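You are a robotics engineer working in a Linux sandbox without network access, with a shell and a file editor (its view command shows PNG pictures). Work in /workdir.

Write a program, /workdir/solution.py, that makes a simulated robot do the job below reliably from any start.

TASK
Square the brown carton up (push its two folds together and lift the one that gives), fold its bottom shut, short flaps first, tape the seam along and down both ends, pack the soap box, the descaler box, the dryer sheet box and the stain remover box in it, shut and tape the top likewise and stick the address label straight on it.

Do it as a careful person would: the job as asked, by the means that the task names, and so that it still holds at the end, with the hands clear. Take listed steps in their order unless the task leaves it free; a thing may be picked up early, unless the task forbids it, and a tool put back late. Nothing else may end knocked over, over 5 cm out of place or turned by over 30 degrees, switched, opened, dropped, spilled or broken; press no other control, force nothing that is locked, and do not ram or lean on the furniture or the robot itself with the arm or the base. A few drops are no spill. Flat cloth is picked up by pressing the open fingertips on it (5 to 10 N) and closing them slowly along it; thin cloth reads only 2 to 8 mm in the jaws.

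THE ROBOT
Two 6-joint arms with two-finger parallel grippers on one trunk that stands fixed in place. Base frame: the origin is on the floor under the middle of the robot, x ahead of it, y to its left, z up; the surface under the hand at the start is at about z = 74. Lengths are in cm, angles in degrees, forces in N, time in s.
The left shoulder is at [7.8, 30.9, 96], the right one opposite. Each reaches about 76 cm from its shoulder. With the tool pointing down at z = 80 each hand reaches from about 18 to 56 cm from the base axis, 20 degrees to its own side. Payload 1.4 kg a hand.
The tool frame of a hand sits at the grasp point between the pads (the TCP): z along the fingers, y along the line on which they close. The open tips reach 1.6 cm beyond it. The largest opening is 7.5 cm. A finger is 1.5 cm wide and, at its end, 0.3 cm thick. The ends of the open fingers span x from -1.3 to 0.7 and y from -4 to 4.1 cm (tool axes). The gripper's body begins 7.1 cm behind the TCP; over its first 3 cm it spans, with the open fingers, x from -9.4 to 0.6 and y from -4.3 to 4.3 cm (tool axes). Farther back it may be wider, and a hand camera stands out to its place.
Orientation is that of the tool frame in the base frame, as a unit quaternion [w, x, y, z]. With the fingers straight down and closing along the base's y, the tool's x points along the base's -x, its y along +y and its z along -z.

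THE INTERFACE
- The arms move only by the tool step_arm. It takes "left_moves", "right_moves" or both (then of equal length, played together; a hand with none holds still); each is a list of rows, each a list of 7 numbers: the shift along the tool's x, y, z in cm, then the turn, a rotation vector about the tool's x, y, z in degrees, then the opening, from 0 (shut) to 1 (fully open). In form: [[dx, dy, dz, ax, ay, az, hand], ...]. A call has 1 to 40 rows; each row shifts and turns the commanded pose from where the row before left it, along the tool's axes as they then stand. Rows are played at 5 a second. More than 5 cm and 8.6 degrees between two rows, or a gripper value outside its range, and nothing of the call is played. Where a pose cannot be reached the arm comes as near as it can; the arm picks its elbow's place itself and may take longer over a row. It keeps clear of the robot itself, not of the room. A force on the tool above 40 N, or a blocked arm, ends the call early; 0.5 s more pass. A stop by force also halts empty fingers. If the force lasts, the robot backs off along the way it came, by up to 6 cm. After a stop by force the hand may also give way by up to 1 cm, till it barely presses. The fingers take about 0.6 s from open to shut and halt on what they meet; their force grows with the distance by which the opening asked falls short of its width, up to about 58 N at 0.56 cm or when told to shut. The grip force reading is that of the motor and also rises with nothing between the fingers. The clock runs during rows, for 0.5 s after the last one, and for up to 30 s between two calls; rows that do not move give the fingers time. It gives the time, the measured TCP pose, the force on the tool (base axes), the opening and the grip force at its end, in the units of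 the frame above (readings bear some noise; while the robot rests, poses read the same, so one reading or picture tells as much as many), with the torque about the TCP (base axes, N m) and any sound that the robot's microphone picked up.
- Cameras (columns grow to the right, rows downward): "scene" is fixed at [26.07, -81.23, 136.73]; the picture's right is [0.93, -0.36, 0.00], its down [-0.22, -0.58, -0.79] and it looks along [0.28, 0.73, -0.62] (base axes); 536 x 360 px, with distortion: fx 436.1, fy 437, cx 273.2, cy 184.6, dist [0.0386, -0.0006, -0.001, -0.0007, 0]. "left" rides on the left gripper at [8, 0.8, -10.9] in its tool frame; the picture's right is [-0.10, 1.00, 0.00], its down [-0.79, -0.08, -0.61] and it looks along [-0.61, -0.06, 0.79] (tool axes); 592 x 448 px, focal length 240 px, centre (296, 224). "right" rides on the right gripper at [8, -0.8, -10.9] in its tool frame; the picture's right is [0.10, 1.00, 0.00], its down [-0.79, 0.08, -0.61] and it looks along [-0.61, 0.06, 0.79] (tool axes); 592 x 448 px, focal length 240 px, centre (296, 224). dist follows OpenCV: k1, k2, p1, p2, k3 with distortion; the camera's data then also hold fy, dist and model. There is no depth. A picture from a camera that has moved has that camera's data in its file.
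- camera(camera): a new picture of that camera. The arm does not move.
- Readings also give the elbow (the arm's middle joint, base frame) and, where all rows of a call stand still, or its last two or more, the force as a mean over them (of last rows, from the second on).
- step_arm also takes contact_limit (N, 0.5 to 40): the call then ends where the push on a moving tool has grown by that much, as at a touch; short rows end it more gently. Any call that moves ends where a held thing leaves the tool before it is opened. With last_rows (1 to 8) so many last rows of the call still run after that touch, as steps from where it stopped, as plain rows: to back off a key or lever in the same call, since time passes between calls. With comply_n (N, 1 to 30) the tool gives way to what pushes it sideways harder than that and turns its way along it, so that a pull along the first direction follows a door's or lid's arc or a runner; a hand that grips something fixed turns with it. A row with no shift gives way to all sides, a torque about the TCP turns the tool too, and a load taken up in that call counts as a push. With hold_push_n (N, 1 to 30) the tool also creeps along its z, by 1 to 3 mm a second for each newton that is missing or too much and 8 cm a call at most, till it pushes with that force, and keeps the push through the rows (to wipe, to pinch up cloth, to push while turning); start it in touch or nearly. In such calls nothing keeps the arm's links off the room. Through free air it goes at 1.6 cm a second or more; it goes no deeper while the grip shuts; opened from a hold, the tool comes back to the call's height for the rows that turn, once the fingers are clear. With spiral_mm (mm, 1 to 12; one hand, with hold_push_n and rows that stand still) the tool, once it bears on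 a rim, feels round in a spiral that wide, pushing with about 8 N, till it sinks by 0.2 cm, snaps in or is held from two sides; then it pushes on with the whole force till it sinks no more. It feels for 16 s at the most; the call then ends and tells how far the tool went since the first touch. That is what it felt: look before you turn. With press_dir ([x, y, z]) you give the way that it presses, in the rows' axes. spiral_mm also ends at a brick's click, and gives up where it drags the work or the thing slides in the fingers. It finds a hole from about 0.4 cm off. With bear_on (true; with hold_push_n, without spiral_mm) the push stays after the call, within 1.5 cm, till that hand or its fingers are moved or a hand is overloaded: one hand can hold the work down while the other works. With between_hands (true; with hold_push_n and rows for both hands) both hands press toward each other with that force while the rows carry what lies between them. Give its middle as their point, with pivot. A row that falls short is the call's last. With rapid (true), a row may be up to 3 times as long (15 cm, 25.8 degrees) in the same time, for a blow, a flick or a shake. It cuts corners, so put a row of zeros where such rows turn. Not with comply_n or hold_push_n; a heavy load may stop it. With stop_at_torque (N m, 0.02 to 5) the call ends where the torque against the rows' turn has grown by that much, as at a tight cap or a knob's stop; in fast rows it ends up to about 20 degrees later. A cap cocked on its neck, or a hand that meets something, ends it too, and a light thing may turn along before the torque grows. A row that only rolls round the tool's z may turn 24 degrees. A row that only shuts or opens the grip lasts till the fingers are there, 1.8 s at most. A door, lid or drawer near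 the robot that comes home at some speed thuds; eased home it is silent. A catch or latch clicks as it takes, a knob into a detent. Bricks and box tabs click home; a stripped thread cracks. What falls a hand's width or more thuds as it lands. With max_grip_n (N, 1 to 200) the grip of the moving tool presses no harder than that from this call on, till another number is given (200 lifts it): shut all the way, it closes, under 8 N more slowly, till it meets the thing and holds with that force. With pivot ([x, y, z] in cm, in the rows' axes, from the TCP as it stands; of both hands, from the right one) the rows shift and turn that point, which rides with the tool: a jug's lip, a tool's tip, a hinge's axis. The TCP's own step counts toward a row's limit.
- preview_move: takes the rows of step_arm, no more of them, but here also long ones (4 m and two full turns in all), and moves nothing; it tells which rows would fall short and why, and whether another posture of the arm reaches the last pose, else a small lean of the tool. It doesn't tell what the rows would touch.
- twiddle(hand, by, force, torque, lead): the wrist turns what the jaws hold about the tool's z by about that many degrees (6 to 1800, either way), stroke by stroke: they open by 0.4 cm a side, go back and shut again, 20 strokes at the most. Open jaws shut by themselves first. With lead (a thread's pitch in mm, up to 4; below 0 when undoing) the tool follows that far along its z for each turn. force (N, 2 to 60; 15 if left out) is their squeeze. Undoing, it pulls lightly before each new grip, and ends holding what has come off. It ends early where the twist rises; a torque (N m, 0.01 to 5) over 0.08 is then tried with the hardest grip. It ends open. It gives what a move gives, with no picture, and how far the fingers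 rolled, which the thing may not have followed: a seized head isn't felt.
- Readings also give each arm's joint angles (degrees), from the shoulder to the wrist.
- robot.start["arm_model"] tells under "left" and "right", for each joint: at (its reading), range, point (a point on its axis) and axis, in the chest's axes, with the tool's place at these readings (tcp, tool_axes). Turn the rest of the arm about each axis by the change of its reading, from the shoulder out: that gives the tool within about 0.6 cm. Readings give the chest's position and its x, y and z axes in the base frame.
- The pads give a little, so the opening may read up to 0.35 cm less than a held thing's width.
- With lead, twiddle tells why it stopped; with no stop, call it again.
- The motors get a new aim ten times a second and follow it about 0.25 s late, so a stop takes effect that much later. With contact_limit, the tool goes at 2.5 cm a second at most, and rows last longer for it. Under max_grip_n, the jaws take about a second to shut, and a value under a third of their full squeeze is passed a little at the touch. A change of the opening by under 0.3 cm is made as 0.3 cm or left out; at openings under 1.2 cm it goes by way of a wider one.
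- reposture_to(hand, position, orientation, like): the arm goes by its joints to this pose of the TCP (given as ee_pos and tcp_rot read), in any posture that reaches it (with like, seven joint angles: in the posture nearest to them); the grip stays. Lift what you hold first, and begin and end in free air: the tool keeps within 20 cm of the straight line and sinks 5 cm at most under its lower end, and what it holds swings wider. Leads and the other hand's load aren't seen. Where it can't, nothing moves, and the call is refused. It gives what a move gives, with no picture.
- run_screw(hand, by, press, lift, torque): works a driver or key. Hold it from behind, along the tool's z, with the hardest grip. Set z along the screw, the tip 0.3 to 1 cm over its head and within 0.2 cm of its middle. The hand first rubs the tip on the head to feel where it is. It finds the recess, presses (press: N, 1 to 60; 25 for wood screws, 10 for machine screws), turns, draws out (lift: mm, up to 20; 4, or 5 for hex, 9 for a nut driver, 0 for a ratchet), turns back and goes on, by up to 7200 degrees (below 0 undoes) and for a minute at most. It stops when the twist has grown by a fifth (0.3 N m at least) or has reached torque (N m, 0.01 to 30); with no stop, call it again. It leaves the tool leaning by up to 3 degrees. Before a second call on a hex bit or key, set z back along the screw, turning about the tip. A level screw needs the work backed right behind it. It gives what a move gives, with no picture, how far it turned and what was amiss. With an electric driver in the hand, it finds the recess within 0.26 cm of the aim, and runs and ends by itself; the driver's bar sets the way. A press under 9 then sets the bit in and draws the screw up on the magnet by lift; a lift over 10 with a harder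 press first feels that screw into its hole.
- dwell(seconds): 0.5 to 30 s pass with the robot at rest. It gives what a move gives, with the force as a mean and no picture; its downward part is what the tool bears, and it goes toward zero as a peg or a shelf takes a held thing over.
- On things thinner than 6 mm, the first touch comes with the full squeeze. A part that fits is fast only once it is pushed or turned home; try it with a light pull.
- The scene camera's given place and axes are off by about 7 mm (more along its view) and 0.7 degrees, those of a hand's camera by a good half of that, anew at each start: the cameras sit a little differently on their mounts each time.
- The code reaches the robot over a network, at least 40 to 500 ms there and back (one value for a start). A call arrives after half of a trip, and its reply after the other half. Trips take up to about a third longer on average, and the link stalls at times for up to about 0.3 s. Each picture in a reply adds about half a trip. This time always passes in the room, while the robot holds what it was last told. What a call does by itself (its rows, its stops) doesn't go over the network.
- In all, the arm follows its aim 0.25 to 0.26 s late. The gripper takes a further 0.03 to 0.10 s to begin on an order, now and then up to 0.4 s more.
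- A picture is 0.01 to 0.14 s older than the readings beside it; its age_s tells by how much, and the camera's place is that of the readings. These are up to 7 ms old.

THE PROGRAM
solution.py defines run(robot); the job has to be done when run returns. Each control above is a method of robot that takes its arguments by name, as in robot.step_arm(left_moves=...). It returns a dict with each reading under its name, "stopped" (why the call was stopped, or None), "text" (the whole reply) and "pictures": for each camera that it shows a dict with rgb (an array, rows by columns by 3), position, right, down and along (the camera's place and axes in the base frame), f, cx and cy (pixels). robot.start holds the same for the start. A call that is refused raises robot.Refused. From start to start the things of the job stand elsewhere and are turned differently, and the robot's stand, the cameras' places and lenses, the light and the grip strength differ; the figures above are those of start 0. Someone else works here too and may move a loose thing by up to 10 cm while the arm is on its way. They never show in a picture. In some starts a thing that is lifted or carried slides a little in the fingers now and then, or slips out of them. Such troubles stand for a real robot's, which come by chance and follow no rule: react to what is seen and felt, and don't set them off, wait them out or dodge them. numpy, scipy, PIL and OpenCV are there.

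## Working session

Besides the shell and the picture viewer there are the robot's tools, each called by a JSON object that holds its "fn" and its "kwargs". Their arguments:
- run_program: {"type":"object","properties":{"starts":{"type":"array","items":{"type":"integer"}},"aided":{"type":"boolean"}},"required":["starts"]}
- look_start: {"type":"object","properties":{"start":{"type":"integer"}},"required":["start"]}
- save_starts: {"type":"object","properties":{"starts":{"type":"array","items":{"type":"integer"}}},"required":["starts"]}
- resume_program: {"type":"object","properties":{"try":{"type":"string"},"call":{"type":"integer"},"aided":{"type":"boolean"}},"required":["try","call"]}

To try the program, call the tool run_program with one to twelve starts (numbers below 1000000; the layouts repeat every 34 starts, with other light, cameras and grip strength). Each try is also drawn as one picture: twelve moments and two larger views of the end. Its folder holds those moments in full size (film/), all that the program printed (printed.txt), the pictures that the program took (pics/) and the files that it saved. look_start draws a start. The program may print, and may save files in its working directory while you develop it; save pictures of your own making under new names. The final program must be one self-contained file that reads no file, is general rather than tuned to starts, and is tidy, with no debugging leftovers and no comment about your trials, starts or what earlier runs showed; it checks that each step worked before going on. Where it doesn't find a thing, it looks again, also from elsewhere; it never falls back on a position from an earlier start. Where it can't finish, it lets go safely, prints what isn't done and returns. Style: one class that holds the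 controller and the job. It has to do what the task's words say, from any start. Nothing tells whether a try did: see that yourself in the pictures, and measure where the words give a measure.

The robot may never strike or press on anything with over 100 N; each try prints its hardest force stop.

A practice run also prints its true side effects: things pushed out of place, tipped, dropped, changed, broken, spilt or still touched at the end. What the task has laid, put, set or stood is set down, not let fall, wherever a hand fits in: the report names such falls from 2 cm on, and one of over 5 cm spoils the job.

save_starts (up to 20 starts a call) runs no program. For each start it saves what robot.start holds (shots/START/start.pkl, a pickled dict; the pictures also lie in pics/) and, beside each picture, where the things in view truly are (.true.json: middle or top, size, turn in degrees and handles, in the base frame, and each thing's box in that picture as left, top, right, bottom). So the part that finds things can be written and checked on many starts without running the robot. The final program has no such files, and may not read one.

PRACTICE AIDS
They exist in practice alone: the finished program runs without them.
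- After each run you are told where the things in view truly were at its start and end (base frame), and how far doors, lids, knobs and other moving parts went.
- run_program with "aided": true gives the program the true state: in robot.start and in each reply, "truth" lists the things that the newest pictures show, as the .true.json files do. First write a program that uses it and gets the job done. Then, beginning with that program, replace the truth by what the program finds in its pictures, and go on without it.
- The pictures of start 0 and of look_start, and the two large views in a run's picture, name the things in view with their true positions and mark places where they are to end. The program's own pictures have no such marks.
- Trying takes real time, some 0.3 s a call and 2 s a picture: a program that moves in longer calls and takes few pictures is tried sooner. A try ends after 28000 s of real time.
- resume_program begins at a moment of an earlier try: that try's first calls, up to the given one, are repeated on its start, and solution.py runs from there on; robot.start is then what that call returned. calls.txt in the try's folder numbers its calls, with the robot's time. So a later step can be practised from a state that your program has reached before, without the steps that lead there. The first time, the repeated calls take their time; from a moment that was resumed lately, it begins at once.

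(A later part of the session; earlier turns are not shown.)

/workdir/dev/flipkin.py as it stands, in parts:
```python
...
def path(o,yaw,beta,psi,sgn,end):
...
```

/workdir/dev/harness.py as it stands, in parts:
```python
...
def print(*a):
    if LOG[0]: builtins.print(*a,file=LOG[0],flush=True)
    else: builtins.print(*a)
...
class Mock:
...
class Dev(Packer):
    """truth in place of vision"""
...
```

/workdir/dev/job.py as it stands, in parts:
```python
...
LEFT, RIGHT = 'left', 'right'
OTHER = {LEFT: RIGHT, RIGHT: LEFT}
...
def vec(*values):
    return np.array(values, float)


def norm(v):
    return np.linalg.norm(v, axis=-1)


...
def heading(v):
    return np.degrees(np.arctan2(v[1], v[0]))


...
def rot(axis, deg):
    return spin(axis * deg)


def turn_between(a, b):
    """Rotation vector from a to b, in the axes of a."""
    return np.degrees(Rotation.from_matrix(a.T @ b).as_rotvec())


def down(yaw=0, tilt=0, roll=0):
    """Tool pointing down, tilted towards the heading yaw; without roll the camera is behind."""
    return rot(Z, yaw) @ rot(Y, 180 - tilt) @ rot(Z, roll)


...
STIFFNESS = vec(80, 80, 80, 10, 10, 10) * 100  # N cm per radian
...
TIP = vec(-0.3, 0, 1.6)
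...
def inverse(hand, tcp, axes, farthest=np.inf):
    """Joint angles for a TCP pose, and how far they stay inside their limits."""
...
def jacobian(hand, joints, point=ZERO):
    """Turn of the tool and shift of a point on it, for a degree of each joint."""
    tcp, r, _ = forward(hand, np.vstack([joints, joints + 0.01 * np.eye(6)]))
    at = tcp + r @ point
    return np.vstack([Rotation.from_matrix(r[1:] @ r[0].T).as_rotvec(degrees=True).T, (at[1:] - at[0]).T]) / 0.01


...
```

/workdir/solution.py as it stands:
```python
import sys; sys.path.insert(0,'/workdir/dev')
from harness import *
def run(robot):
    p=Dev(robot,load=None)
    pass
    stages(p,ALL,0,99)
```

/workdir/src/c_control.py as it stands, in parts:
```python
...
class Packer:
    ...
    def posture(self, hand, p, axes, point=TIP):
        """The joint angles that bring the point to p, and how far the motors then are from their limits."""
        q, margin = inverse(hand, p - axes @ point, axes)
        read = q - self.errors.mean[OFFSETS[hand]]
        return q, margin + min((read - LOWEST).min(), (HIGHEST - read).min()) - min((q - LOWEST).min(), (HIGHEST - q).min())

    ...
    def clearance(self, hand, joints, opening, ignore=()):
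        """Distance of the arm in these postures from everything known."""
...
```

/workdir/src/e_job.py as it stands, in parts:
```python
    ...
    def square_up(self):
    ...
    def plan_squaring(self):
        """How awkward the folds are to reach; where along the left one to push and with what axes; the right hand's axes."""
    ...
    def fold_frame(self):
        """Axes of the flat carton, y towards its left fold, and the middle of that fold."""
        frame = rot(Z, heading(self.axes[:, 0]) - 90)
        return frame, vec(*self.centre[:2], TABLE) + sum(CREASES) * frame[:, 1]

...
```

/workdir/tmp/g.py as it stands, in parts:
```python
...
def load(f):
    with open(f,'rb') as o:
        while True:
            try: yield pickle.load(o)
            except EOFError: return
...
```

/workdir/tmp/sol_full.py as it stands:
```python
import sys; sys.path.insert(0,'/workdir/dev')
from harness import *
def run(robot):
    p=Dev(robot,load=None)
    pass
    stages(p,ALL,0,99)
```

```bash
cd /workdir && cat dev/mockf.py | head -120; cat dev/stub.sh; cat dev/harness.py | head -150
```

```text
import sys,importlib.util,time,os; sys.path.insert(0,'/workdir/dev'); os.chdir('/workdir/tmp')
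from harness import Mock
sp=importlib.util.spec_from_file_location('sol','/workdir/tmp/sol_full.py'); m=importlib.util.module_from_spec(sp); sp.loader.exec_module(m)
for a in sys.argv[1:]:
    t=time.time(); r=Mock(int(a)); print('START',a); m.run(r); print('calls',r.p.robot.n,'rows',r.rows,'cpu %.0f'%(time.time()-t))
#!/bin/bash
# dev/stub.sh [RUN_startK stage[2] [last_stage_index] [extra python]] : writes the dev solution.py, prints the call to resume from
cd /workdir
if [ -z "$1" ] || [ "$1" = "-" ]; then LOAD=None; FROM=0; else
LOAD="'/workdir/runs/$1/$2.pkl'"; grep "CKPT $2 " runs/$1/log.txt
FROM=$(python3 -c "
A=['survey','clear_space','square_up','bring_to_work_spot','stand_up','fold_flaps','turn_for_taping','fold_near_flap','shut_far_flap','tape','turn_over','pack','fold_flaps2','turn_for_taping2','fold_near_flap2','shut_far_flap2','tape2','label_carton','nothing','return_gun']
print(A.index('${5:-$2}'))"); fi
cat > solution.py <<Q
import sys; sys.path.insert(0,'/workdir/dev')
from harness import *
def run(robot):
    p=Dev(robot,load=$LOAD)
    ${4:-pass}
    stages(p,ALL,$FROM,${3:-99})
Q
"""Development harness: logging, checkpoints, truth in place of vision, mock robot."""
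import sys,os,pickle,glob,time,traceback,inspect
sys.path.insert(0,'/workdir/dev')
import job
from job import *
from scipy.optimize import least_squares
np.set_printoptions(precision=1,suppress=True,linewidth=220)
SKIP=('robot','reading','T','random')
import builtins
LOG=[None]
def print(*a):
    if LOG[0]: builtins.print(*a,file=LOG[0],flush=True)
    else: builtins.print(*a)
def carton_truth(T,lastn=None):
    M={'':(0,-7.6,0),'back wall':(0,7.6,0),'left wall':(10.65,0,0),'right wall':(-10.65,0,0)}
    for e,k in(('bottom',-1),('top',1)):
        M.update({f'front {e} flap':(0,-7.5,5.05*k),f'back {e} flap':(0,7.5,5.05*k),f'left {e} flap':(10.6,0,4.7*k),f'right {e} flap':(-10.6,0,4.7*k)})
    ns=[t['n'] for n,t in T.items() if n.startswith('brown carton') and 'inside' not in n]
    ok=[k for k in ns if ns.count(k)>=4]
    if not ok: return None
    nn=max(ok); a,b=[],[]
    for k,m in M.items():
        t=T.get(('brown carton '+k).strip())
        if t and t['n']>=nn: a.append(m); b.append(t['pivot'] if 'flap' in k else t['centre'])
    a,b=np.array(a),np.array(b); sh0=0
    for k,f in(('left wall',1),('right wall',1),('back wall',-1)):
        t=T.get('brown carton '+k)
        if t and t['n']>=nn: sh0=np.radians(t['now']-90)*f
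    def model(sh): q=a.copy(); q[:,0]+=a[:,1]*np.sin(sh); q[:,1]*=np.cos(sh); return q
    q=model(sh0); R0=Rotation.align_vectors(b-b.mean(0),q-q.mean(0))[0]
    res=lambda x:np.r_[(x[3:6]+Rotation.from_rotvec(x[:3]).apply(model(x[6]))-b).ravel(),(x[6]-sh0)*(30 if sh0 else .05)]
    x=least_squares(res,np.r_[R0.as_rotvec(),b.mean(0),sh0]).x; R=Rotation.from_rotvec(x[:3]).as_matrix()
    fl={''.join(w[0] if w!='bottom' else 'B' for w in n.split()[2:-1]):t['now'] for n,t in sorted(T.items()) if t['n']>=nn and n.endswith('flap')}
    return x[3:6],R,-np.degrees(x[6]),fl,nn
def flat_truth(T):
    """centre and heading of u (to the left) of the flat carton"""
    M={'':(0,7.5),'back wall':(0,-7.5),'left wall':(0,10.5),'right wall':(0,-10.5)}
    for e,k in(('bottom',-1),('top',1)):
        M.update({f'front {e} flap':(8.9*k,7.5),f'back {e} flap':(8.9*k,-7.5),f'left {e} flap':(8.5*k,10.5),f'right {e} flap':(8.5*k,-10.5)})
    a,b=[],[]
    for k,m in M.items():
        t=T.get(('brown carton '+k).strip())
        if t: a.append(complex(*m)); b.append(complex(*t['centre'][:2]))
    a,b=np.array(a),np.array(b); r=((b-b.mean())*np.conj(a-a.mean())).sum(); r/=abs(r); c=b.mean()-r*a.mean()
    return vec(c.real,c.imag,TABLE+0.5),np.degrees(np.angle(r))+90
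def thing_truth(T,name):
    if name=='carton': c,y=flat_truth(T); return vec(*c[:2],y)
    t=T.get({'gun':'red tape gun','label':'address label'}.get(name,name))
    if t is None: return np.full(3,np.nan)
    return vec(*(t['handles'][0]+rot(Z,t['yaw'])@ROLL if name=='gun' else t['centre'])[:2],t['yaw']+90*(name=='label'))
def belief(p,name):
    if name=='carton': return vec(*p.centre[:2],heading(p.axes[:,0]))
    if name=='gun': return p.gun.copy()
    if name=='label': c,y=p.label; return vec(*c[:2],y)
    c,R,_=p.obstacles[name]; return vec(*c[:2],heading(R[:,0]))
def thing_error(p,T,name):
    e=belief(p,name)-thing_truth(T,name); e[2]=wrap(e[2],180); return e
def survey_report(p,T):
    return ' '.join(f'{n[:4]}{thing_error(p,T,n)}' for n in('carton','gun','label',*BOXES))+f" edge {p.table_edge:.0f} back {p.obstacles['back'][0][0]-20:.0f} left {p.obstacles['left'][0][1]-20:.0f}"
class Proxy:
    def __init__(s,robot,n=0):
        s.r=robot; s.n=n; s.start=robot.start; s.T={}; s.Refused=robot.Refused; s.note(robot.start); s.mock=type(robot).__name__=='Mock'; s.t0=time.time()
    def note(s,r):
        for t in r.get('truth',[]): s.T[t['name']]=dict(t,n=s.n)
    def carton(s):
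        c=carton_truth(s.T)
        if c is None or c[4]!=s.n: return ''
        p,R,sk,fl,_=c
        return f' C{p} y{heading(R[:,0]):.0f} uz{np.degrees(np.arcsin(R[2,0])):.0f} w{heading((np.cross(R[:,0],Z)@R[:,2],R[2,2])):.0f} sk{sk:.0f} '+' '.join(f'{k}{v:.0f}' for k,v in fl.items() if abs(v)>2.5 and not 88.5<v<91.5)
    def where(s):
        return '/'.join(f'{f.function}:{f.lineno}' for f in inspect.stack(0)[2:] if f.filename.endswith('job.py') and f.function not in('play','move','run','<lambda>','work','follow'))[:60]
    def camera(s,camera):
        r=s.r.camera(camera=camera); s.n+=1; s.note(r)
        if not s.mock:
            with open('shots.pkl','ab') as o: pickle.dump(dict(n=s.n,camera=camera,where=s.where(),T=s.T,state=s.p.state(),reading={k:v for k,v in s.p.reading.items() if k not in('pictures','truth')},pic=r['pictures'][camera]),o)
        return r
    def reposture_to(s,**kw):
        r=s.r.reposture_to(**kw); s.n+=1; s.note(r); print(f"#{s.n} reposture {kw['hand']} moved {norm(vec(*r[kw['hand']+'_ee_pos'])-kw['position']):.1f} dt {r['t']-s.p.reading['t']:.1f}",r['stopped'] or '')
        return r
    def step_arm(s,**kw):
        p=s.p; warn=''; aim=dict(p.command)
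        for h in OTHER:
            P,R,g=aim[h]
            for row in kw.get(h+'_moves',[]): P,R,g=P+R@row[:3],R@spin(row[3:6]),row[6]
            aim[h]=(P,R,g)
        old_aim=p.command; p.command=aim
        try: return s.step2(kw)
        finally: p.command=old_aim
    def step2(s,kw):
        p=s.p; warn=''
        for h in OTHER:
            if h+'_moves' in kw:
                m=inverse(h,*p.command[h][:2])
                if m[1]<3: warn+=f' !!{h} margin {m[1]:.0f} {m[0]}'
                if s.mock:
                    c=p.clearance(h,m[0],p.command[h][2],ignore=list(p.obstacles)+['table'])
                    if c<0:
                        a,ra=p.balls(h,m[0],p.command[h][2]); b,rb=p.balls(OTHER[h],p.joints(OTHER[h]),p.command[OTHER[h]][2])
                        D=norm(a[:,None]-b[None])-ra[:,None]-rb; i,j=np.unravel_index(D.argmin(),D.shape)
                        warn+=f' !!{h} arms {D.min():.1f} ball {i}/{len(a)} {a[i]} vs {j}/{len(b)} trunk {min((box_distance(a,t)-ra).min() for t in TRUNK):.1f}'
        r=s.r.step_arm(**kw); s.n+=1; s.note(r); old=p.reading; p.reading=r
        o=f'#{s.n} {s.where()}'
        for h in OTHER:
            if h+'_moves' in kw: o+=f' {h[0].upper()}{p.tip(h)} e{norm(p.read_pose(h)[0]-p.command[h][0]):.1f} F{norm(p.force(h)):.0f} g{p.gap(h):.2f}'
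        extra={k:v for k,v in r.items() if not k.startswith(('left_','right_','chest')) and k not in('t','text','truth','pictures','arm_model','stops so far') and 'joints allow' not in k and v}
        for l in r['text'].split('\n'):
            if 'leant' in l: warn+=' !!'+l
        if 'label' in o and not s.mock:
            t=s.T['address label']; warn+=f" LAB{'?' if t['n']<s.n else ''}{vec(*t['centre'])} y{t['yaw']:.0f} t{t['tilt']} z{t['foot_top_z']} {t['size']}"
        if not s.mock:
            print(o+s.carton()+warn,str(extra)[:200] if extra else '')
            with open('log.pkl','ab') as f: pickle.dump((s.n,dict(p.command),p.errors.mean,{k:v for k,v in r.items() if k!='pictures'}),f)
        elif warn:
            key=s.where().split(':')[0]
            if key!=getattr(s,'lastkey',''): print(o+warn)
            s.lastkey=key
        return r
PUSH=job.pushing
class Mock:
    mock=True
    class Refused(Exception): pass
    def __init__(s,n):
        from viz import truth
        s.start=pickle.load(open(f'/workdir/shots/{n%34}/start.pkl','rb')); s.start['truth']=list(truth(n).values()); s.rows=0; s.layout=n%34; s.pushes=[]
        def spy(hand,p,axes,*a,**k):
            P,R=PUSH(hand,p,axes,*a,**k); pt=k.get('point',a[2] if len(a)>2 else TIP); s.pushes=s.pushes[-40:]+[(hand,P-R@pt,R,p-axes@pt,axes)]; return P,R
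        job.pushing=spy
    def step_arm(s,**k):
        r={a:b for a,b in s.start.items() if a not in('truth','pictures')}; r['stopped']=None; r['text']=''; r['heard']='rip'
        for h in OTHER:
            p,R,g=s.p.command[h]
            for hh,P1,R1,P0,R0 in s.pushes[::-1]:
                if hh==h and np.abs(R1-R).max()<1e-6 and norm(P1-p)<4: p,R=P0+p-P1,R0; break
            q=Rotation.from_matrix(R).as_quat(); r[h+'_ee_pos']=list(p); r[h+'_tcp_rot']=[q[3],*q[:3]]
            for row in k.get(h+'_moves',[]):
                assert norm(row[:3])<=5 and norm(row[3:6])<=8.6,row
        s.rows+=max(len(k.get(h+'_moves',[])) for h in OTHER)
        return r
    def camera(s,camera): return {'pictures':s.start['pictures']}
class Dev(Packer):
    """truth in place of vision"""
    def __init__(s,robot,load=None):
        px=Proxy(robot); px.p=s
        if px.mock: robot.p=s
        else:
            LOG[0]=open('log.txt','w')
            if not load: pickle.dump({k:v for k,v in robot.start.items()},open('start.pkl','wb'))
        Packer.__init__(s,px)
        if load:
            d=pickle.load(open(load,'rb')); px.n=d.pop('n'); T=d.pop('T'); px.T={**T,**{k:dict(v,n=px.n) for k,v in px.T.items()}} if not px.mock else T
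```

```bash
cd /workdir && cat > tmp/sq1.py <<'E'
import sys,pickle,glob; sys.path.insert(0,'/workdir/dev')
from harness import *
for d in sorted(glob.glob('/workdir/runs/092_start*')):
    ns=[int(l.split()[0][1:]) for l in open(d+'/log.txt') if re.match(r'#\d+ +open_tube:1142',l)][:2]
    L={}
    with open(d+'/log.pkl','rb') as f:
        while True:
            try: n,cmd,em,r=pickle.load(f)
            except EOFError: break
            L[n]=(cmd,r)
            if n>ns[-1]: break
    for n in ns[:1]:
        cmd,r=L[n]; o=d[-3:]
        if r['stopped']: r=L[n-1][1]
        for h in OTHER:
            w,x,y,z=r[h+'_tcp_rot']; R=Rotation.from_quat([x,y,z,w]).as_matrix(); p=vec(*r[h+'_ee_pos'])
            q=inverse(h,p,R)[0]; qc=inverse(h,*cmd[h][:2])[0]
            o+=f" | {h[0]} lag {norm(p-cmd[h][0]):.1f} turn {norm(turn_between(R,cmd[h][1])):.0f} dq {np.round(qc-q).astype(int)} F {vec(*r[h+'_force'])} tilt {np.degrees(np.arccos(-R[2,2])):.0f}"
        print(o)
E
python tmp/sq1.py
```

```text
341 | l lag 11.4 turn 20 dq [ -8   0  -1 -13  14  -4] F [ 5.6 24.2  5.6] tilt 35 | r lag 12.5 turn 31 dq [  5   2   4  16 -20   6] F [ -5.8 -22.8   0.3] tilt 27
342 | l lag 11.9 turn 21 dq [-9  2  2  0 19 -5] F [ 7.2 24.7  6.2] tilt 37 | r lag 10.4 turn 24 dq [  6  -1  -1  -5 -23   6] F [ -7.2 -24.   -0.1] tilt 23
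345 | l lag 12.1 turn 24 dq [ -5  -1  -4 -18   9  -5] F [-3.3 24.1  5.4] tilt 36 | r lag 12.7 turn 30 dq [  6   2   3  18 -18   5] F [  1.5 -23.3   2. ] tilt 27
348 | l lag 13.3 turn 26 dq [ -2  -1  -6 -20   2  -4] F [-12.1  20.2   5.4] tilt 33 | r lag 13.0 turn 30 dq [  6   2   4  18 -14   5] F [ 10.5 -17.7   0.5] tilt 37
350 | l lag 11.7 turn 21 dq [ -7   0  -2 -13  13  -5] F [ 5.4 22.9  3.8] tilt 36 | r lag 12.5 turn 31 dq [  6   2   3  16 -21   6] F [ -5.3 -24.6   0.6] tilt 28
351 | l lag 13.4 turn 27 dq [ -6  -1  -3 -20  12  -5] F [-3.2 23.4 -0.4] tilt 31 | r lag 12.6 turn 30 dq [  6   2   3  17 -18   5] F [  0.7 -21.5   0. ] tilt 28
353 | l lag 9.8 turn 20 dq [ -6   0  -2 -11  15  -4] F [ 0.  23.6  5.4] tilt 34 | r lag 12.1 turn 27 dq [  7   1   2   8 -24   6] F [  0.1 -23.4   0.8] tilt 25
364 | l lag 9.6 turn 22 dq [ -4   0  -3 -15  13  -5] F [-4.5 22.   5. ] tilt 36 | r lag 12.2 turn 28 dq [  7   1   3  10 -23   6] F [  3.5 -23.1   1.4] tilt 28
366 | l lag 10.8 turn 22 dq [ -6   0  -4 -15  12  -5] F [-1.3 24.5  4.4] tilt 36 | r lag 12.8 turn 30 dq [  6   2   3  16 -21   6] F [  0.5 -24.8  -0.1] tilt 26
367 | l lag 12.5 turn 24 dq [ -7  -1  -2 -17  14  -5] F [-1.4 25.   3.1] tilt 30 | r lag 12.6 turn 29 dq [  7   2   3  15 -20   5] F [ -0.7 -24.3   0.9] tilt 28
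368 | l lag 12.1 turn 25 dq [ -5   0  -3 -18  14  -5] F [-4.  23.4  5.7] tilt 29 | r lag 12.7 turn 28 dq [  7   1   3  13 -20   6] F [  1.  -23.   -0.2] tilt 27
369 | l lag 14.3 turn 28 dq [ -3  -2  -5 -21   4  -4] F [-6.   9.4  4.3] tilt 34 | r lag 13.3 turn 31 dq [  6   2   3  19 -14   5] F [ 3.6 -8.   2.8] tilt 39
```

```bash
cd /workdir && sed -n 150,260p dev/harness.py
```

```text
            d=pickle.load(open(load,'rb')); px.n=d.pop('n'); T=d.pop('T'); px.T={**T,**{k:dict(v,n=px.n) for k,v in px.T.items()}} if not px.mock else T
            r=d.pop('reading'); s.__dict__.update(d); s.on_table=np.float32(s.on_table); s.misses=Counter(s.misses)
            if px.mock or 'left_ee_pos' not in s.reading: s.reading=r
    def state(s): return {k:v for k,v in s.__dict__.items() if k not in SKIP}
    def save(s,name):
        if s.robot.mock: return
        pickle.dump(dict(s.state(),n=s.robot.n,T=s.robot.T,reading={k:v for k,v in s.reading.items() if k!='pictures'}),open(f'{name}.pkl','wb')); print('CKPT',name,'call',s.robot.n)
    def shoot(s,*cams):
        for c in cams: s.robot.camera(camera=c)
    def true_carton(s):
        p,R,sk,fl,n=carton_truth(s.robot.T)
        if n<s.robot.n-3: print('   stale truth',n)
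        for flip in (np.diag([1,1,1]),np.diag([1,-1,-1]),np.diag([-1,-1,1]),np.diag([-1,1,-1])):
            if np.trace(s.axes.T@R@flip)>2: break
        R=R@flip
        return p,heading(R[:,0]),sk*(-flip[0,0]*flip[1,1])
    def trust(s,fit,least):
        s.q=fit.found if fit else 0; return Packer.trust(s,fit,least)
    def fit_carton(s,*a,**k):
        f=Packer.fit_carton(s,*a,**k); s.q=f.found; s.flaps_seen=f.values[4:]
        if f.found<0.6: print('   low carton fit q%.2f'%f.found,f.values)
        return f
    def report_carton(s,before):
        p,yaw,sk=s.true_carton(); print('   saw carton: moved',s.centre-before,'err',s.centre-p,'yaw %.1f skew %.1f'%(wrap(heading(s.axes[:,0])-yaw),s.skew-sk),'flaps',s.flaps_seen,'q%.2f'%s.q)
    def see_carton(s,hands=(LEFT,RIGHT),skews=(0,),flaps=None,views=None):
        if s.robot.mock:
            for h in hands*(views is None): s.go_and_look(h)
            return []
        b=s.centre; v=Packer.see_carton(s,hands,skews,flaps,views); s.report_carton(b); return v
    def see_how_it_lies(s):
        if s.robot.mock: return s.see_carton()
        b=s.centre; Packer.see_how_it_lies(s); s.report_carton(b)
    def tape_found(s,*a): return vec((1,1,1),(0,0,0)) if s.robot.mock else Packer.tape_found(s,*a)
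    def see_seam(s):
        if s.robot.mock: s.set_carton(upper=SHUT); return True
        b=s.centre; r=Packer.see_seam(s); s.report_carton(b); return r
    def glance(s,*c):
        if s.robot.mock: return True
        b=s.centre; r=Packer.glance(s,*c)
        if s.skew>70: print('   saw folds',r,thing_error(s,s.robot.T,'carton'),'q%.2f'%s.q,'offsets',s.errors.mean[:12])
        else: s.report_carton(b)
        return r
    def checked(s,name,f,*a):
        if s.robot.mock: return
        b=belief(s,name); f(s,*a); print('   saw',name,'moved',belief(s,name)-b,'err',thing_error(s,s.robot.T,name),'q%.2f'%s.q)
    def see_inside(s,name): return [0.5,0,0,0] if s.robot.mock else Packer.see_inside(s,name)
    def see_label(s): s.checked('label',Packer.see_label)
    def see_gun(s): s.checked('gun',Packer.see_gun)
    def see_box(s,hand,name): s.checked(name,Packer.see_box,hand,name)
    def look(s,*c):
        return [] if s.robot.mock else Packer.look(s,*c)
    def feel_table(s,h):
        if not s.robot.mock: Packer.feel_table(s,h)
    def survey(s):
        T=s.robot.T
        if not s.robot.mock:
            Packer.survey(s); print('  ',survey_report(s,s.robot.T)); print('   spot',vec(*s.spot),'gun',s.gun,'flat',s.centre,'%.0f'%heading(s.axes[:,0]),'offsets',s.errors.mean[:12]); return
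        s.look_round(); c,yaw=flat_truth(T); s.set_carton(c,rot(Z,yaw)@rot(X,-90),FLAT_SKEW,OPEN,OPEN)
        w=pickle.load(open('/workdir/dev/world.pkl','rb'))[s.robot.r.layout]; s.table_edge=5*round(w['edge']/5); g=w['gun']
        if s.robot.r.layout in (23,33): s.table_edge=20
        hy=T['pump housing']['centre'][1] if 'pump housing' in T else {2:56,3:56,16:56,23:36,24:56,25:41,29:46,30:41}[s.robot.r.layout]
        if g[1]>0 or g[2]>35: g=vec(s.table_edge+16,hy-101,10)
        s.set_gun(*(vec(g[0],g[1],0)+rot(Z,g[2])@ROLL)[:2],g[2])
        s.obstacles['back']=(vec(s.table_edge+64,0,TABLE),np.eye(3),vec(20,100,27)); s.obstacles['left']=(vec(s.table_edge+30,min(50,hy-6)+20,TABLE),np.eye(3),vec(30,20,7))
        s.on_table=np.float32((GRID[...,0]>s.table_edge)&(GRID[...,1]>s.gun[1]-16)); s.gun_home=s.gun; s.choose_spot(); print('   edge',s.table_edge,'spot',vec(*s.spot),'gun',s.gun,'flat',s.centre,'%.0f'%heading(s.axes[:,0]))
        for n in BOXES: s.set_box(n,T[n]['centre'],T[n]['yaw'])
        s.set_label(*thing_truth(T,'label'))
    def gap(s,h):
        if not s.robot.mock: return Packer.gap(s,h)
        f=inspect.stack(0)[1].function
        return 2.2 if 'gun' in f else BOXES[inspect.stack(0)[1].frame.f_locals['name']][1] if 'box' in f else 0.3
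    def rate(s,hand,options,poses,*a,**k):
        c,o=Packer.rate(s,hand,options,poses,*a,**k); s.chosen_cost=c; fs=[f.function for f in inspect.stack(0)[1:4]]
        if not {'grasp_cost','cost','square_up'}&set(fs[:2]) and (s.verbose or c>4): print('   chose',*fs[:2],hand,'cost %.1f'%c,'base',[round(float(c),2) for c,x in options if x is o])
        return c,o
    def see_label_on_lid(s): return s.robot.mock or Packer.see_label_on_lid(s)
    def slide_flat_carton(s):
        b=belief(s,'carton')
        if s.robot.mock:
            goal=[]; tk=s.take_carton_pose
            s.find_flat_carton=lambda v: tk(*inspect.stack(0)[1].frame.f_locals['goal'],FLAT_SKEW)
        r=Packer.slide_flat_carton(s); print('   slid',r,b,'->',belief(s,'carton'),'cost now %.1f'%s.plan_squaring()[0],'' if s.robot.mock else thing_truth(s.robot.T,'carton')); return r
    def pinches(s,h): return s.robot.mock or Packer.pinches(s,h)
    verbose=False
    def far_flap_angle(s): return Packer.far_flap_angle(s)
    def trace(s,t):
        if not s.robot.mock or 'TROUBLE' in t or 'gun way' in t: print('      ',t)
    def move_box(s,hand,name,places):
        a=s.obstacles[name][0]; r=Packer.move_box(s,hand,name,places); (s.robot.mock and s.chosen_cost<2) or print('   moved',name[:4],hand[0],a[:2],'->',s.obstacles[name][0][:2],len(places),'c%.1f'%s.chosen_cost); return r
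def stages(p,names,a=0,b=99):
    for i,n in list(enumerate(names))[a:b]:
        p.save(n+'2'*(n in names[:i]))
        if not p.robot.mock: print('==',n)
        try: getattr(p,n)()
        except RuntimeError as e:
            print('FAILED',n,e); p.robot.mock or builtins.print('FAILED',n,e); return False
    p.save('end'); return True
ALL=['survey','clear_space','square_up','bring_to_work_spot','stand_up','fold_flaps','turn_for_taping','fold_near_flap','shut_far_flap','tape','turn_over','pack','fold_flaps','turn_for_taping','fold_near_flap','shut_far_flap','tape','label_carton','nothing','return_gun']
def _see_roller(s):
    if s.robot.mock: return 0
    d=Packer.see_roller(s); T=s.robot.T; MID=vec(9.4,1.7)
    try:
        c,R,*_=carton_truth(T); G=rot(Z,heading(R[:,0]) if sin(heading(R[:,0]))>0 else heading(-R[:,0])); t=T['red tape gun']
        h,m=(G.T@(vec(*x)-c) for x in (t['handles'][0],t['centre']))
        print('   roller true v %.1f seen v %.1f'%(m[1]+(m-h)[1]*1.4,(s.tip(RIGHT,s.roller)-s.centre)@s.axes[:,1]+d))
    except Exception as e: print('   no truth',e)
    return d
Dev.see_roller=_see_roller
Dev.nothing=lambda s:None
```

```bash
cd /workdir && sed -n 1,150p src/d_vision.py
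```

```text
    # ------------------------------------------------------------------ looking

    def view(self, camera, picture):
        """A picture with its colours, its camera and the part of it that the robot leaves open."""
        logs = np.log(cv2.GaussianBlur(np.asarray(picture['rgb'], np.float32), (0, 0), 0.7) + 6)
        view = SimpleNamespace(
            camera=camera, light=logs.mean(-1), evidence={}, position=vec(*picture['position']),
            axes=np.column_stack([picture['right'], picture['down'], picture['along']]),
            focal=vec(picture['f'], picture.get('fy', picture['f'])), middle=vec(picture['cx'], picture['cy']) - 0.5,
            bulge=picture.get('dist', [0])[0], links=np.zeros((6, 30)), play=np.repeat((0.05, 0.03), 3))
        view.pivot = view.position
        if camera != 'scene':
            tcp, axes = self.read_pose(camera)
            view.pivot, view.play = tcp, np.repeat((0.4, 0.15), 3)
            view.links[:, OFFSETS[camera]] = jacobian(camera, inverse(camera, tcp, axes)[0])
        swing = np.radians(np.cross(view.axes.T, view.pivot - view.position).T)
        view.links[:, MOUNTS[camera]] = np.block([[view.axes, np.zeros((3, 3))], [swing, view.axes]])
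        view.nudge = view.links @ self.errors.mean

        solids = []
        for hand in OTHER:
            tcp, axes = self.pose(hand)
            if hand == camera:
                finger = FINGER + Y * self.gap(hand) / 2
                solids += [tcp + part @ axes.T for part in (finger, finger * vec(1, -1, 1), PALM)]
                continue
            for centre, radius in zip(*self.balls(hand, inverse(hand, tcp, axes)[0], self.gap(hand) / 7.5)):
                if (centre - view.position) @ view.axes[:, 2] > radius:
                    solids.append(centre + (radius + 1) * RING @ view.axes.T)
        view.open = 1 - cv2.dilate(cover(view, solids), np.ones((9, 9)))
        view.past_carton = 1 - cover(view, [block(*self.obstacles['carton'])] if self.skew < FLAT_SKEW else [])
        self.balance_colours(view, logs[..., [0, 2]] - logs[..., 1:2])
        return view

    def balance_colours(self, view, tint):
        """Take out the camera's colour cast, which the grey robot tells roughly and the table closely."""
        robot = tint[(view.open < 0.5) & (view.light > 3)]
        cast = self.casts.get(view.camera, np.median(robot, 0) if len(robot) > 2000 else 0)
        table = project(view, GRID[22:52, 17:108].reshape(-1, 3))
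        samples = np.column_stack([sample(np.ascontiguousarray(plane), table) for plane in (tint[..., 0], tint[..., 1], view.light)])
        for spread in (0.13, 0.11, 0.08):
            samples = samples[(norm(samples[:, :2] - TABLE_TINT - cast) < spread) & (samples[:, 2] > 3.8)]
            if len(samples) > 200 and view.camera not in self.casts:
                cast = np.median(samples[:, :2], 0) - TABLE_TINT
        if len(samples) > 200:
            self.casts[view.camera] = cast
        view.level = np.median(samples[:, 2]) if len(samples) > 30 else 4.75
        view.saturation, view.hue = norm(tint - cast), heading(np.moveaxis(tint - cast, -1, 0))

    def look(self, *cameras):
        return [self.view(camera, self.robot.camera(camera=camera)['pictures'][camera]) for camera in cameras]

    def go_and_look(self, hand, attempt=0, tilt=45, distance=22, height=101):
        """Bring a free hand to where its camera sees its own end of the carton; each attempt tries another side."""
        target = self.centre
        facing = (heading(self.axes[:, 0]) - 40 if hand == RIGHT else heading(target - MOUNT[hand]) - 15) + (0, -25, 20)[attempt % 3]
        options = [(0.05 * abs(turn) + 0.1 * abs(nearer),
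                    (vec(*target[:2], height) - rot(Z, facing + turn) @ X * (distance - nearer), down(facing + turn, tilt - nearer)))
                   for turn in range(-60, 61, 15) for nearer in (0, 6, -6, -12)]
        pose = self.rate(hand, options, lambda pose: [(*pose, 1)], room=3)[1]
        if pose is not None and norm(self.tip(hand) - pose[0]) > 2:
            self.travel(hand, *pose, 1)

    def look_round(self, attempt=0):
        """Pictures of the whole table, from both hands and from the scene camera."""
        views = []
        self.free_hands(LEFT, RIGHT)
        for places, tilt in (({RIGHT: -45, LEFT: 3}, 24), ({LEFT: 24, RIGHT: -18}, 38)):
            for hand, y in places.items():
                y += (0, 7, -7)[attempt % 3]
                self.travel(hand, vec(26 + tilt / 6 + 3 * attempt, y, 103), down((y - MOUNT[hand][1]) / 4, tilt), 1)
            views += self.look(LEFT, RIGHT, 'scene')
        return views

    def trust(self, fit, least):
        """Whether enough of a fit's outline was found. A good fit also tells how the cameras sit."""
        if fit and fit.found > 0.7:
            self.learn(*fit.lesson)
        return bool(fit) and fit.found > least

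    def seek(self, views, colour, shapes, height, side, yaws):
        """Find a thing anywhere on the table: the best fit of its shapes round the patches of its colour."""
        def patches(view, colour, width):
            picture = (share(view, colour) * in_sight(view, colour)).astype(np.float32)
            return cv2.GaussianBlur(sample(picture, project(view, GRID + Z * height)), (0, 0), width)

        maps = [patches(view, colour, side / 2.5) for view in views]
        if colour in COMPANIONS:
            maps = [np.sqrt(own * patches(view, COMPANIONS[colour], 4)) for own, view in zip(maps, views)]
        density, fits = np.mean(maps, 0) * self.on_table, []
        for attempt in range(4):
            cell = np.unravel_index(density.argmax(), density.shape)
            if density[cell] < 0.01 or any(fit.found > 0.6 for fit in fits):
                break
            density = density * (norm(GRID - GRID[cell]) > side + 1)
            for variant, shape in enumerate(shapes):
                fits.append(locate(views, self.errors, colour, shape, [vec(*GRID[cell][:2], yaw) for yaw in yaws], (5, 5, 20), min(10, side)))
                fits[-1].variant = variant
        return max(fits, key=lambda fit: fit.found, default=None)

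    def find(self, what, views, *wanted, least=0.4):
        """Seek a thing in these pictures and then in new ones, from other places."""
        for attempt in range(3):
            fit = self.seek(views if views and not attempt else self.look_round(attempt), *wanted)
            if self.trust(fit, least):
                return fit
        raise RuntimeError(f'the {what} was not found')

    def find_flat_carton(self, views=None):
        self.set_carton(vec(45, 0, 0), rot(Z, 90) @ rot(X, -90), FLAT_SKEW, OPEN, OPEN)
        shape = [lambda values: self.carton_shape((*values, FLAT_SKEW, 0, 0))]
        self.take_carton_pose(*self.find('flat carton', views, 'carton', shape, 0.5, 18, range(40, 141, 10), least=0.55).values, FLAT_SKEW)

    def find_gun(self, views=None):
        """Seek the gun in these pictures or, to begin with, from above the right part of the table."""
        if not views:
            self.set_gun(*self.gun)
            self.free_hands(RIGHT)
            self.travel(RIGHT, vec(36, self.gun_home[1] / 2 - 24, 102), down(-8, 22), 1)
        self.set_gun(*self.find('tape gun', views or self.look(RIGHT, 'scene'), 'gun', [gun_shape], 5, 6, range(-30, 330, 10), least=0.5).values)

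    def find_box(self, name, views=None):
        sizes = [BOXES[name][order] for order in ([[0, 1, 2]] if views else [[0, 1, 2], [0, 2, 1], [1, 2, 0]])]
        fit = self.find(name, views, name, [lying(size) for size in sizes], 2, 5, range(0, 180, 20), least=0.45)
        self.set_box(name, fit.values, fit.values[2], sizes[fit.variant])

    def find_label(self, views=None):
        self.set_label(*self.find('label', views, 'label', [label_shape], LABEL_HEIGHT, 7, range(-45, 46, 15)).values)

    def bare_table(self, views):
        return np.max([sample(evidence(view, 'table'), project(view, GRID)) for view in views], 0) > 0.5

    def survey(self):
        """Find the table, the things of the job and what else stands about."""
        first = [self.view(camera, picture) for camera, picture in self.robot.start['pictures'].items()]
        views = self.look_round()
        bare = cv2.morphologyEx(self.bare_table(views).astype(np.uint8), cv2.MORPH_OPEN, np.ones((5, 5)))
        outlines = cv2.findContours(bare, cv2.RETR_EXTERNAL, cv2.CHAIN_APPROX_SIMPLE)[0]
        corners = np.vstack([part for part in outlines if cv2.contourArea(part) > 100])
        self.on_table = cv2.fillConvexPoly(0 * bare, cv2.convexHull(corners), 1).astype(np.float32)
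        self.find_flat_carton(views)
        self.find_gun(views)
        self.find_label(views)
        for name in BOXES:
            self.find_box(name, views)
        for view in first + views:
            view.nudge = view.links @ self.errors.mean
        things = [block(centre, axes, half + 1.5) for centre, axes, half in self.obstacles.values()]
        xs, ys, bare = GRID[:, 0, 0], GRID[0, :, 1], self.bare_table(first + views)
```

```bash
cd /workdir && export OMP_NUM_THREADS=1 OPENBLAS_NUM_THREADS=1 && cat > tmp/sq2.py <<'E'
import sys,pickle,glob; sys.path.insert(0,'/workdir/dev')
from harness import *
import harness
def soft(hand,p,axes,d):
    return norm(jacobian(hand,inverse(hand,p-axes@TIP,axes)[0])[3:]@np.degrees(np.degrees(d)@jacobian(hand,inverse(hand,p-axes@TIP,axes)[0],TIP)[3:]/STIFFNESS))
for d in sorted(glob.glob('/workdir/runs/092_start*')):
    n=int(d[-3:]); p=Dev(Mock(n),load=d+'/square_up.pkl')
    frame,fold=p.fold_frame()
    c,l,r=p.plan_squaring()
    o=f"{n} yaw {heading(p.axes[:,0]):.0f} cost {c:.1f} L {soft(LEFT,fold+frame@vec(l[0],0,.3),frame@l[1],-frame[:,1]):.2f} R {soft(RIGHT,fold+frame@vec(0,-36,1),frame@r,frame[:,1]):.2f} |"
    for tilt in (25,30,35,40):
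      for ahead in (0,16):
        tool=rot(X,tilt)@down(0,ahead)
        gaps=[];ms=[]
        for y,z in ((-38,6),(-37,1),(-24,16)):
            q,m=p.posture(RIGHT,fold+frame@vec(0,y,z),frame@tool); ms.append(m); gaps.append(p.clearance(RIGHT,q,0.2,('carton','table','arm')))
        o+=f" {tilt}/{ahead}: {soft(RIGHT,fold+frame@vec(0,-36,1),frame@tool,frame[:,1]):.2f} m{min(ms):.0f} g{min(gaps):.1f}"
    print(o)
E
python tmp/sq2.py
```

```text
341 yaw 75 cost 0.2 L 0.56 R 0.55 | 25/0: 0.55 m23 g2.2 25/16: 0.61 m43 g3.0 30/0: 0.54 m22 g2.0 30/16: 0.59 m42 g2.7 35/0: 0.52 m17 g1.8 35/16: 0.57 m37 g2.5 40/0: 0.49 m12 g1.6 40/16: 0.54 m32 g2.3
342 yaw 71 cost 0.7 L 0.57 R 0.43 | 25/0: 0.43 m36 g3.5 25/16: 0.43 m45 g4.0 30/0: 0.40 m40 g3.5 30/16: 0.41 m44 g3.9 35/0: 0.38 m44 g3.4 35/16: 0.38 m44 g3.8 40/0: 0.36 m49 g3.3 40/16: 0.36 m43 g3.7
345 yaw 94 cost 0.8 L 0.59 R 0.61 | 25/0: 0.59 m4 g0.5 25/16: 0.64 m31 g2.2 30/0: 0.57 m-4 g-0.0 30/16: 0.62 m25 g1.7 35/0: 0.54 m-19 g-0.7 35/16: 0.59 m19 g1.2 40/0: 0.51 m-28 g-1.3 40/16: 0.55 m12 g0.7
348 yaw 118 cost 2.6 L 0.74 R 0.69 | 25/0: 0.60 m-43 g2.5 25/16: 0.67 m-16 g0.8 30/0: 0.57 m-51 g2.3 30/16: 0.63 m-23 g0.3 35/0: 0.54 m-60 g2.2 35/16: 0.59 m-29 g-0.1 40/0: 0.51 m-69 g2.3 40/16: 0.55 m-36 g-0.4
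350 yaw 79 cost 0.1 L 0.56 R 0.55 | 25/0: 0.55 m18 g1.0 25/16: 0.60 m39 g2.8 30/0: 0.53 m16 g0.6 30/16: 0.58 m38 g2.5 35/0: 0.52 m11 g0.2 35/16: 0.56 m33 g2.3 40/0: 0.49 m6 g-0.1 40/16: 0.53 m28 g2.1
351 yaw 95 cost 1.1 L 0.64 R 0.61 | 25/0: 0.59 m1 g2.0 25/16: 0.64 m30 g2.3 30/0: 0.57 m-10 g1.9 30/16: 0.62 m24 g2.0 35/0: 0.54 m-22 g2.0 35/16: 0.59 m18 g1.8 40/0: 0.51 m-31 g1.9 40/16: 0.55 m11 g1.6
353 yaw 89 cost 0.3 L 0.47 R 0.51 | 25/0: 0.51 m23 g0.6 25/16: 0.53 m51 g1.9 30/0: 0.50 m24 g-0.0 30/16: 0.52 m52 g1.2 35/0: 0.49 m23 g-0.7 35/16: 0.51 m49 g0.5 40/0: 0.47 m19 g-1.3 40/16: 0.49 m44 g-0.2
364 yaw 100 cost 1.6 L 0.47 R 0.52 | 25/0: 0.51 m26 g-0.8 25/16: 0.53 m51 g0.8 30/0: 0.50 m26 g-0.8 30/16: 0.53 m52 g0.7 35/0: 0.48 m24 g-0.9 35/16: 0.51 m49 g0.5 40/0: 0.46 m20 g-1.3 40/16: 0.49 m44 g-0.2
366 yaw 90 cost 0.3 L 0.54 R 0.55 | 25/0: 0.55 m16 g0.6 25/16: 0.60 m39 g1.9 30/0: 0.54 m12 g-0.0 30/16: 0.58 m37 g1.2 35/0: 0.52 m7 g-0.7 35/16: 0.56 m32 g0.5 40/0: 0.50 m0 g-1.3 40/16: 0.53 m27 g-0.2
   chose plan_squaring <module> right cost inf base []Traceback (most recent call last):
  File "/workdir/tmp/sq2.py", line 10, in <module>
    o=f"{n} yaw {heading(p.axes[:,0]):.0f} cost {c:.1f} L {soft(LEFT,fold+frame@vec(l[0],0,.3),frame@l[1],-frame[:,1]):.2f} R {soft(RIGHT,fold+frame@vec(0,-36,1),frame@r,frame[:,1]):.2f} |"
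                                                                                                                                                                  ~~~~~^~
ValueError: matmul: Input operand 1 does not have enough dimensions (has 0, gufunc core with signature (n?,k),(k,m?)->(n?,m?) requires 1)
```

```bash
cd /workdir && cat runs/092_start348/log.txt | sed 's/  */ /g' | cut -c1-250 | sed -n 8,42p; ls runs/092_start348/pics | head -30
```

```text
 spot [ 43. -21.] gun [ 59.1 -44.6 22.1] flat [ 46.7 -15.5 74.6] 118 offsets [-0.1 -1.4 0.3 -3.2 2.2 -0.5 -0.2 1. -1.2 2.5 1.4 -0.8]
CKPT clear_space call 10
== clear_space
CKPT square_up call 10
== square_up
#11 travel:618/open_tube:1120/square_up:1044 R[ 55.6 -33.9 79.8] e0.3 F6 g1.44 C[ 46.5 -15.6 74.7] y118 uz-0 w-0 sk88 
#12 travel:618/open_tube:1121/square_up:1044 L[36.6 1.3 80.2] e0.4 F2 g0.00 C[ 46.5 -15.6 74.7] y118 uz-0 w-0 sk88 
 saw folds True [ 0.5 -0.8 -0.6] q0.89 offsets [-0.2 -1. 0.5 -3.4 2.2 -0.5 -0.4 0.8 -1.1 2.5 1.3 -1. ]
#16 open_tube:1129/square_up:1044 L[36.6 0.3 74.5] e3.8 F11 g0.00 R[ 55.6 -34.6 74.8] e3.1 F9 g1.40 C[ 46.4 -15.5 74.6] y118 uz1 w0 sk88 
 table left 0.32 lag 2.80
 table right 0.01 lag 2.74
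#17 open_tube:1132/square_up:1044 L[37.3 -1.7 75.1] e4.2 F11 g0.00 R[ 54.6 -32.8 74.6] e6.6 F11 g1.36 C[ 46.5 -15.7 74.6] y119 uz1 w0 sk88 
 span 34.7
#18 open_tube:1142/square_up:1044 L[37.4 -2.3 75.2] e13.3 F24 g0.00 R[ 54.7 -32.4 74.7] e13.0 F21 g1.29 C[ 46.6 -15.8 74.6] y119 uz1 w0 sk88 
 span 33.8
#19 open_tube:1142/square_up:1044 L[37.4 -2.3 75.2] e13.3 F25 g0.00 R[ 54.7 -32.3 76.7] e13.3 F21 g1.29 C[ 46.6 -15.8 75.5] y119 uz-2 w1 sk88 
 span 33.7
#20 open_tube:1142/square_up:1044 L[37.3 -2. 75.1] e6.7 F19 g0.00 R[ 54.5 -31.9 81.5] e10.3 F16 g1.33 C[ 46.4 -15.5 78. ] y120 uz-10 w-0 sk88 
 span 34.2
#21 open_tube:1148/square_up:1044 L[35.9 -0.8 75.1] e2.2 F1 g0.00 R[ 59.4 -20.2 96.4] e18.4 F1 g1.44 C[ 50.8 -11.6 77.1] y141 uz3 w11 sk88 {'stopped': 'stopped in row 20 (right hand): the arm was blocked (hand on something outside); the commanded pos
#22 reposture left moved 0.1 dt 0.8 
#23 reposture right moved 0.1 dt 0.8 
#24 open_tube:1151/square_up:1044 L[31. 11.1 85.9] e0.4 F2 g0.00 C[ 50.8 -11.7 76.7] y140 uz0 w10 sk88 
#25 open_tube:1152/square_up:1044 R[ 42.3 -10.7 82.4] e0.4 F1 g1.44 C[ 50.9 -11.7 76.7] y140 uz0 w10 sk88 
#26 open_tube:1153/square_up:1044 R[ 52.8 -29.2 89.8] e0.1 F3 g1.44 C[ 50.8 -11.7 76.8] y140 uz0 w11 sk88 
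#27 travel:618/go_and_look:693/look_at_carton:829/see_carton:835 L[ 33.6 9.3 100.8] e0.3 F2 g7.49 C[ 50.8 -11.7 76.7] y140 uz0 w10 sk88 
#28 travel:618/go_and_look:693/look_at_carton:829/see_carton:835 R[ 33.3 -29.5 101. ] e0.2 F3 g7.45 C[ 50.9 -11.7 76.7] y140 uz0 w10 sk88 
 low carton fit q0.28 [ 45.9 -9.3 130.8 2.1 0. 2.6]
 low carton fit q0.29 [ 45.9 -9.2 130.9 2.4 0. 2.6]
#32 travel:618/go_and_look:693/look_at_carton:829/see_carton:835 L[ 42.3 11.6 101. ] e0.3 F4 g7.49 C[ 50.9 -11.7 76.8] y140 uz0 w10 sk88 
#33 travel:618/go_and_look:693/look_at_carton:829/see_carton:835 R[ 30.3 -27.5 101.1] e0.1 F2 g7.45 C[ 50.9 -11.7 76.8] y140 uz0 w10 sk88 
 low carton fit q0.26 [ 48.3 -11.2 132.7 25.3 0. 2.9]
 low carton fit q0.19 [ 47.6 -8.1 140.5 -3. -0.1 2. ]
#37 travel:618/go_and_look:693/look_at_carton:829/see_carton:835 L[ 27.3 4.4 101.1] e0.1 F1 g7.49 C[ 50.9 -11.7 76.8] y140 uz0 w10 sk88 
#38 travel:618/go_and_look:693/look_at_carton:829/see_carton:835 R[ 35.2 -30.4 100.8] e0.2 F3 g7.45 C[ 50.9 -11.7 76.8] y140 uz0 w10 sk88 
000_left.json
000_left.png
000_right.json
000_right.png
000_scene.json
000_scene.png
004_left.json
004_left.png
005_right.json
005_right.png
006_scene.json
006_scene.png
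009_left.json
009_left.png
010_right.json
010_right.png
011_scene.json
011_scene.png
015_left.json
015_left.png
016_right.json
016_right.png
017_scene.json
017_scene.png
036_scene.json
036_scene.png
037_left.json
037_left.png
038_right.json
038_right.png
```

```bash
cd /workdir && dev/stub.sh 092_start348 square_up 3 "tr=p.trace; p.trace=lambda t:(tr(t),p.shoot('left') if 'span' in t or 'table left' in t else None)" && cat solution.py
```

```text
CKPT square_up call 10
import sys; sys.path.insert(0,'/workdir/dev')
from harness import *
def run(robot):
    p=Dev(robot,load='/workdir/runs/092_start348/square_up.pkl')
    tr=p.trace; p.trace=lambda t:(tr(t),p.shoot('left') if 'span' in t or 'table left' in t else None)
    stages(p,ALL,2,3)
```

{"fn": "resume_program", "kwargs": {"try": "092_start348", "call": 10, "aided": true}}

```text
start 348: the program crashed; ended at 11 s after 0 calls; force stops 0; side effects: none; picture: runs/093_start348/film.png
truly, at the start (base frame, cm): brown carton middle [42.9, -8.9, 74.2], turned -62.0 degrees; soap box middle [52.6, 30.6, 75.6], turned 129.0 degrees; brown carton inside top [39.0, -11.0, 81.8], turned -62.0 degrees; descaler box middle [39.1, 27.6, 76.1], turned -132.0 degrees; dryer sheet box middle [44.2, 13.9, 75.8], turned -144.0 degrees; stain remover box middle [62.4, -6.6, 75.8], turned 93.0 degrees; address label middle [66.0, 19.9, 81.5], turned -112.0 degrees; brown carton left bottom flap middle [34.0, -10.3, 74.8], turned to 0.0 degrees (shut 90.0, open 0.0); brown carton front bottom flap middle [35.1, -13.1, 74.2], turned to 0.0 degrees (shut 90.0, open 0.0); brown carton left wall middle [41.5, -6.3, 74.8], turned to 2.0 degrees (shut 90.0, open 0.0); brown carton left top flap middle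 [49.0, -2.3, 74.8], turned to 0.0 degrees (shut 90.0, open 0.0); pump housing middle [42.5, 51.0, 77.2], turned -90.0 degrees; brown carton front top flap middle [50.8, -4.8, 74.2], turned to 0.0 degrees (shut 90.0, open 0.0); brown carton back bottom flap middle [42.1, -26.4, 75.1], turned to 0.0 degrees (shut 90.0, open 0.0); brown carton back wall middle [50.0, -22.2, 75.1], turned to 178.0 degrees (shut 90.0, open 0.0); brown carton back top flap middle [57.8, -18.0, 75.1], turned to 0.0 degrees (shut 90.0, open 0.0)
truly, at the end (base frame, cm): brown carton middle [42.9, -8.9, 74.2], turned -62.0 degrees; soap box middle [52.6, 30.6, 75.6], turned 129.0 degrees; brown carton inside top [39.0, -11.0, 81.8], turned -62.0 degrees; descaler box middle [39.1, 27.6, 76.1], turned -132.0 degrees; dryer sheet box middle [44.2, 13.9, 75.8], turned -144.0 degrees; stain remover box middle [62.4, -6.6, 75.8], turned 93.0 degrees; address label middle [66.0, 19.9, 81.5], turned -112.0 degrees; brown carton left bottom flap middle [34.0, -10.3, 74.8], turned to 0.0 degrees (shut 90.0, open 0.0); brown carton front bottom flap middle [35.1, -13.1, 74.2], turned to 0.0 degrees (shut 90.0, open 0.0); brown carton back bottom flap middle [42.1, -26.4, 75.1], turned to 0.0 degrees (shut 90.0, open 0.0); brown carton left wall middle [41.5, -6.3, 74.8], turned to 2.0 degrees (shut 90.0, open 0.0); brown carton back wall middle [50.0, -22.2, 75.1], turned to 178.0 degrees (shut 90.0, open 0.0); brown carton left top flap middle [49.0, -2.3, 74.8], turned to 0.0 degrees (shut 90.0, open 0.0); brown carton front top flap middle [50.8, -4.8, 74.2], turned to 0.0 degrees (shut 90.0, open 0.0); brown carton back top flap middle [57.8, -18.0, 75.1], turned to 0.0 degrees (shut 90.0,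 open 0.0); pump housing middle [42.5, 51.0, 77.2], turned -90.0 degrees
truly, parts that move: brown carton left bottom flap turns from 90 (shut) to 0 (open) degrees: 0 at the start, 0 to 0 on the way, 0 at the end; brown carton front bottom flap turns from 90 (shut) to 0 (open) degrees: 0 at the start, 0 to 0 on the way, 0 at the end; brown carton left wall turns from 90 (shut) to 0 (open) degrees: 2 at the start, 2 to 2 on the way, 2 at the end; brown carton left top flap turns from 90 (shut) to 0 (open) degrees: 0 at the start, 0 to 0 on the way, 0 at the end; brown carton front top flap turns from 90 (shut) to 0 (open) degrees: 0 at the start, 0 to 0 on the way, 0 at the end; brown carton back bottom flap turns from 90 (shut) to 0 (open) degrees: 0 at the start, 0 to 0 on the way, 0 at the end; brown carton back wall turns from 90 (shut) to 0 (open) degrees: 178 at the start, 178 to 178 on the way, 178 at the end; brown carton back top flap turns from 90 (shut) to 0 (open) degrees: 0 at the start, 0 to 0 on the way, 0 at the end
Traceback (most recent call last):
  File "solution.py", line 6, in run
    stages(p,ALL,2,3)
    ~~~~~~^^^^^^^^^^^
  File "/workdir/dev/harness.py", line 241, in stages
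    p.save(n+'2'*(n in names[:i]))
    ~~~~~~^^^^^^^^^^^^^^^^^^^^^^^^
  File "/workdir/dev/harness.py", line 156, in save
    pickle.dump(dict(s.state(),n=s.robot.n,T=s.robot.T,reading={k:v for k,v in s.reading.items() if k!='pictures'}),open(f'{name}.pkl','wb')); print('CKPT',name,'call',s.robot.n)
    ~~~~~~~~~~~^^^^^^^^^^^^^^^^^^^^^^^^^^^^^^^^^^^^^^^^^^^^^^^^^^^^^^^^^^^^^^^^^^^^^^^^^^^^^^^^^^^^^^^^^^^^^^^^^^^^^^^^^^^^^^^^^^^^^^^^^^^^^^
AttributeError: Can't get local object 'run.<locals>.<lambda>'
```

```bash
cd /workdir && dev/stub.sh 092_start348 square_up 3 "tr=Dev.trace; Dev.trace=lambda s,t:(tr(s,t),s.shoot('left') if 'span' in t or 'table left' in t else None)"
```

```text
CKPT square_up call 10
```

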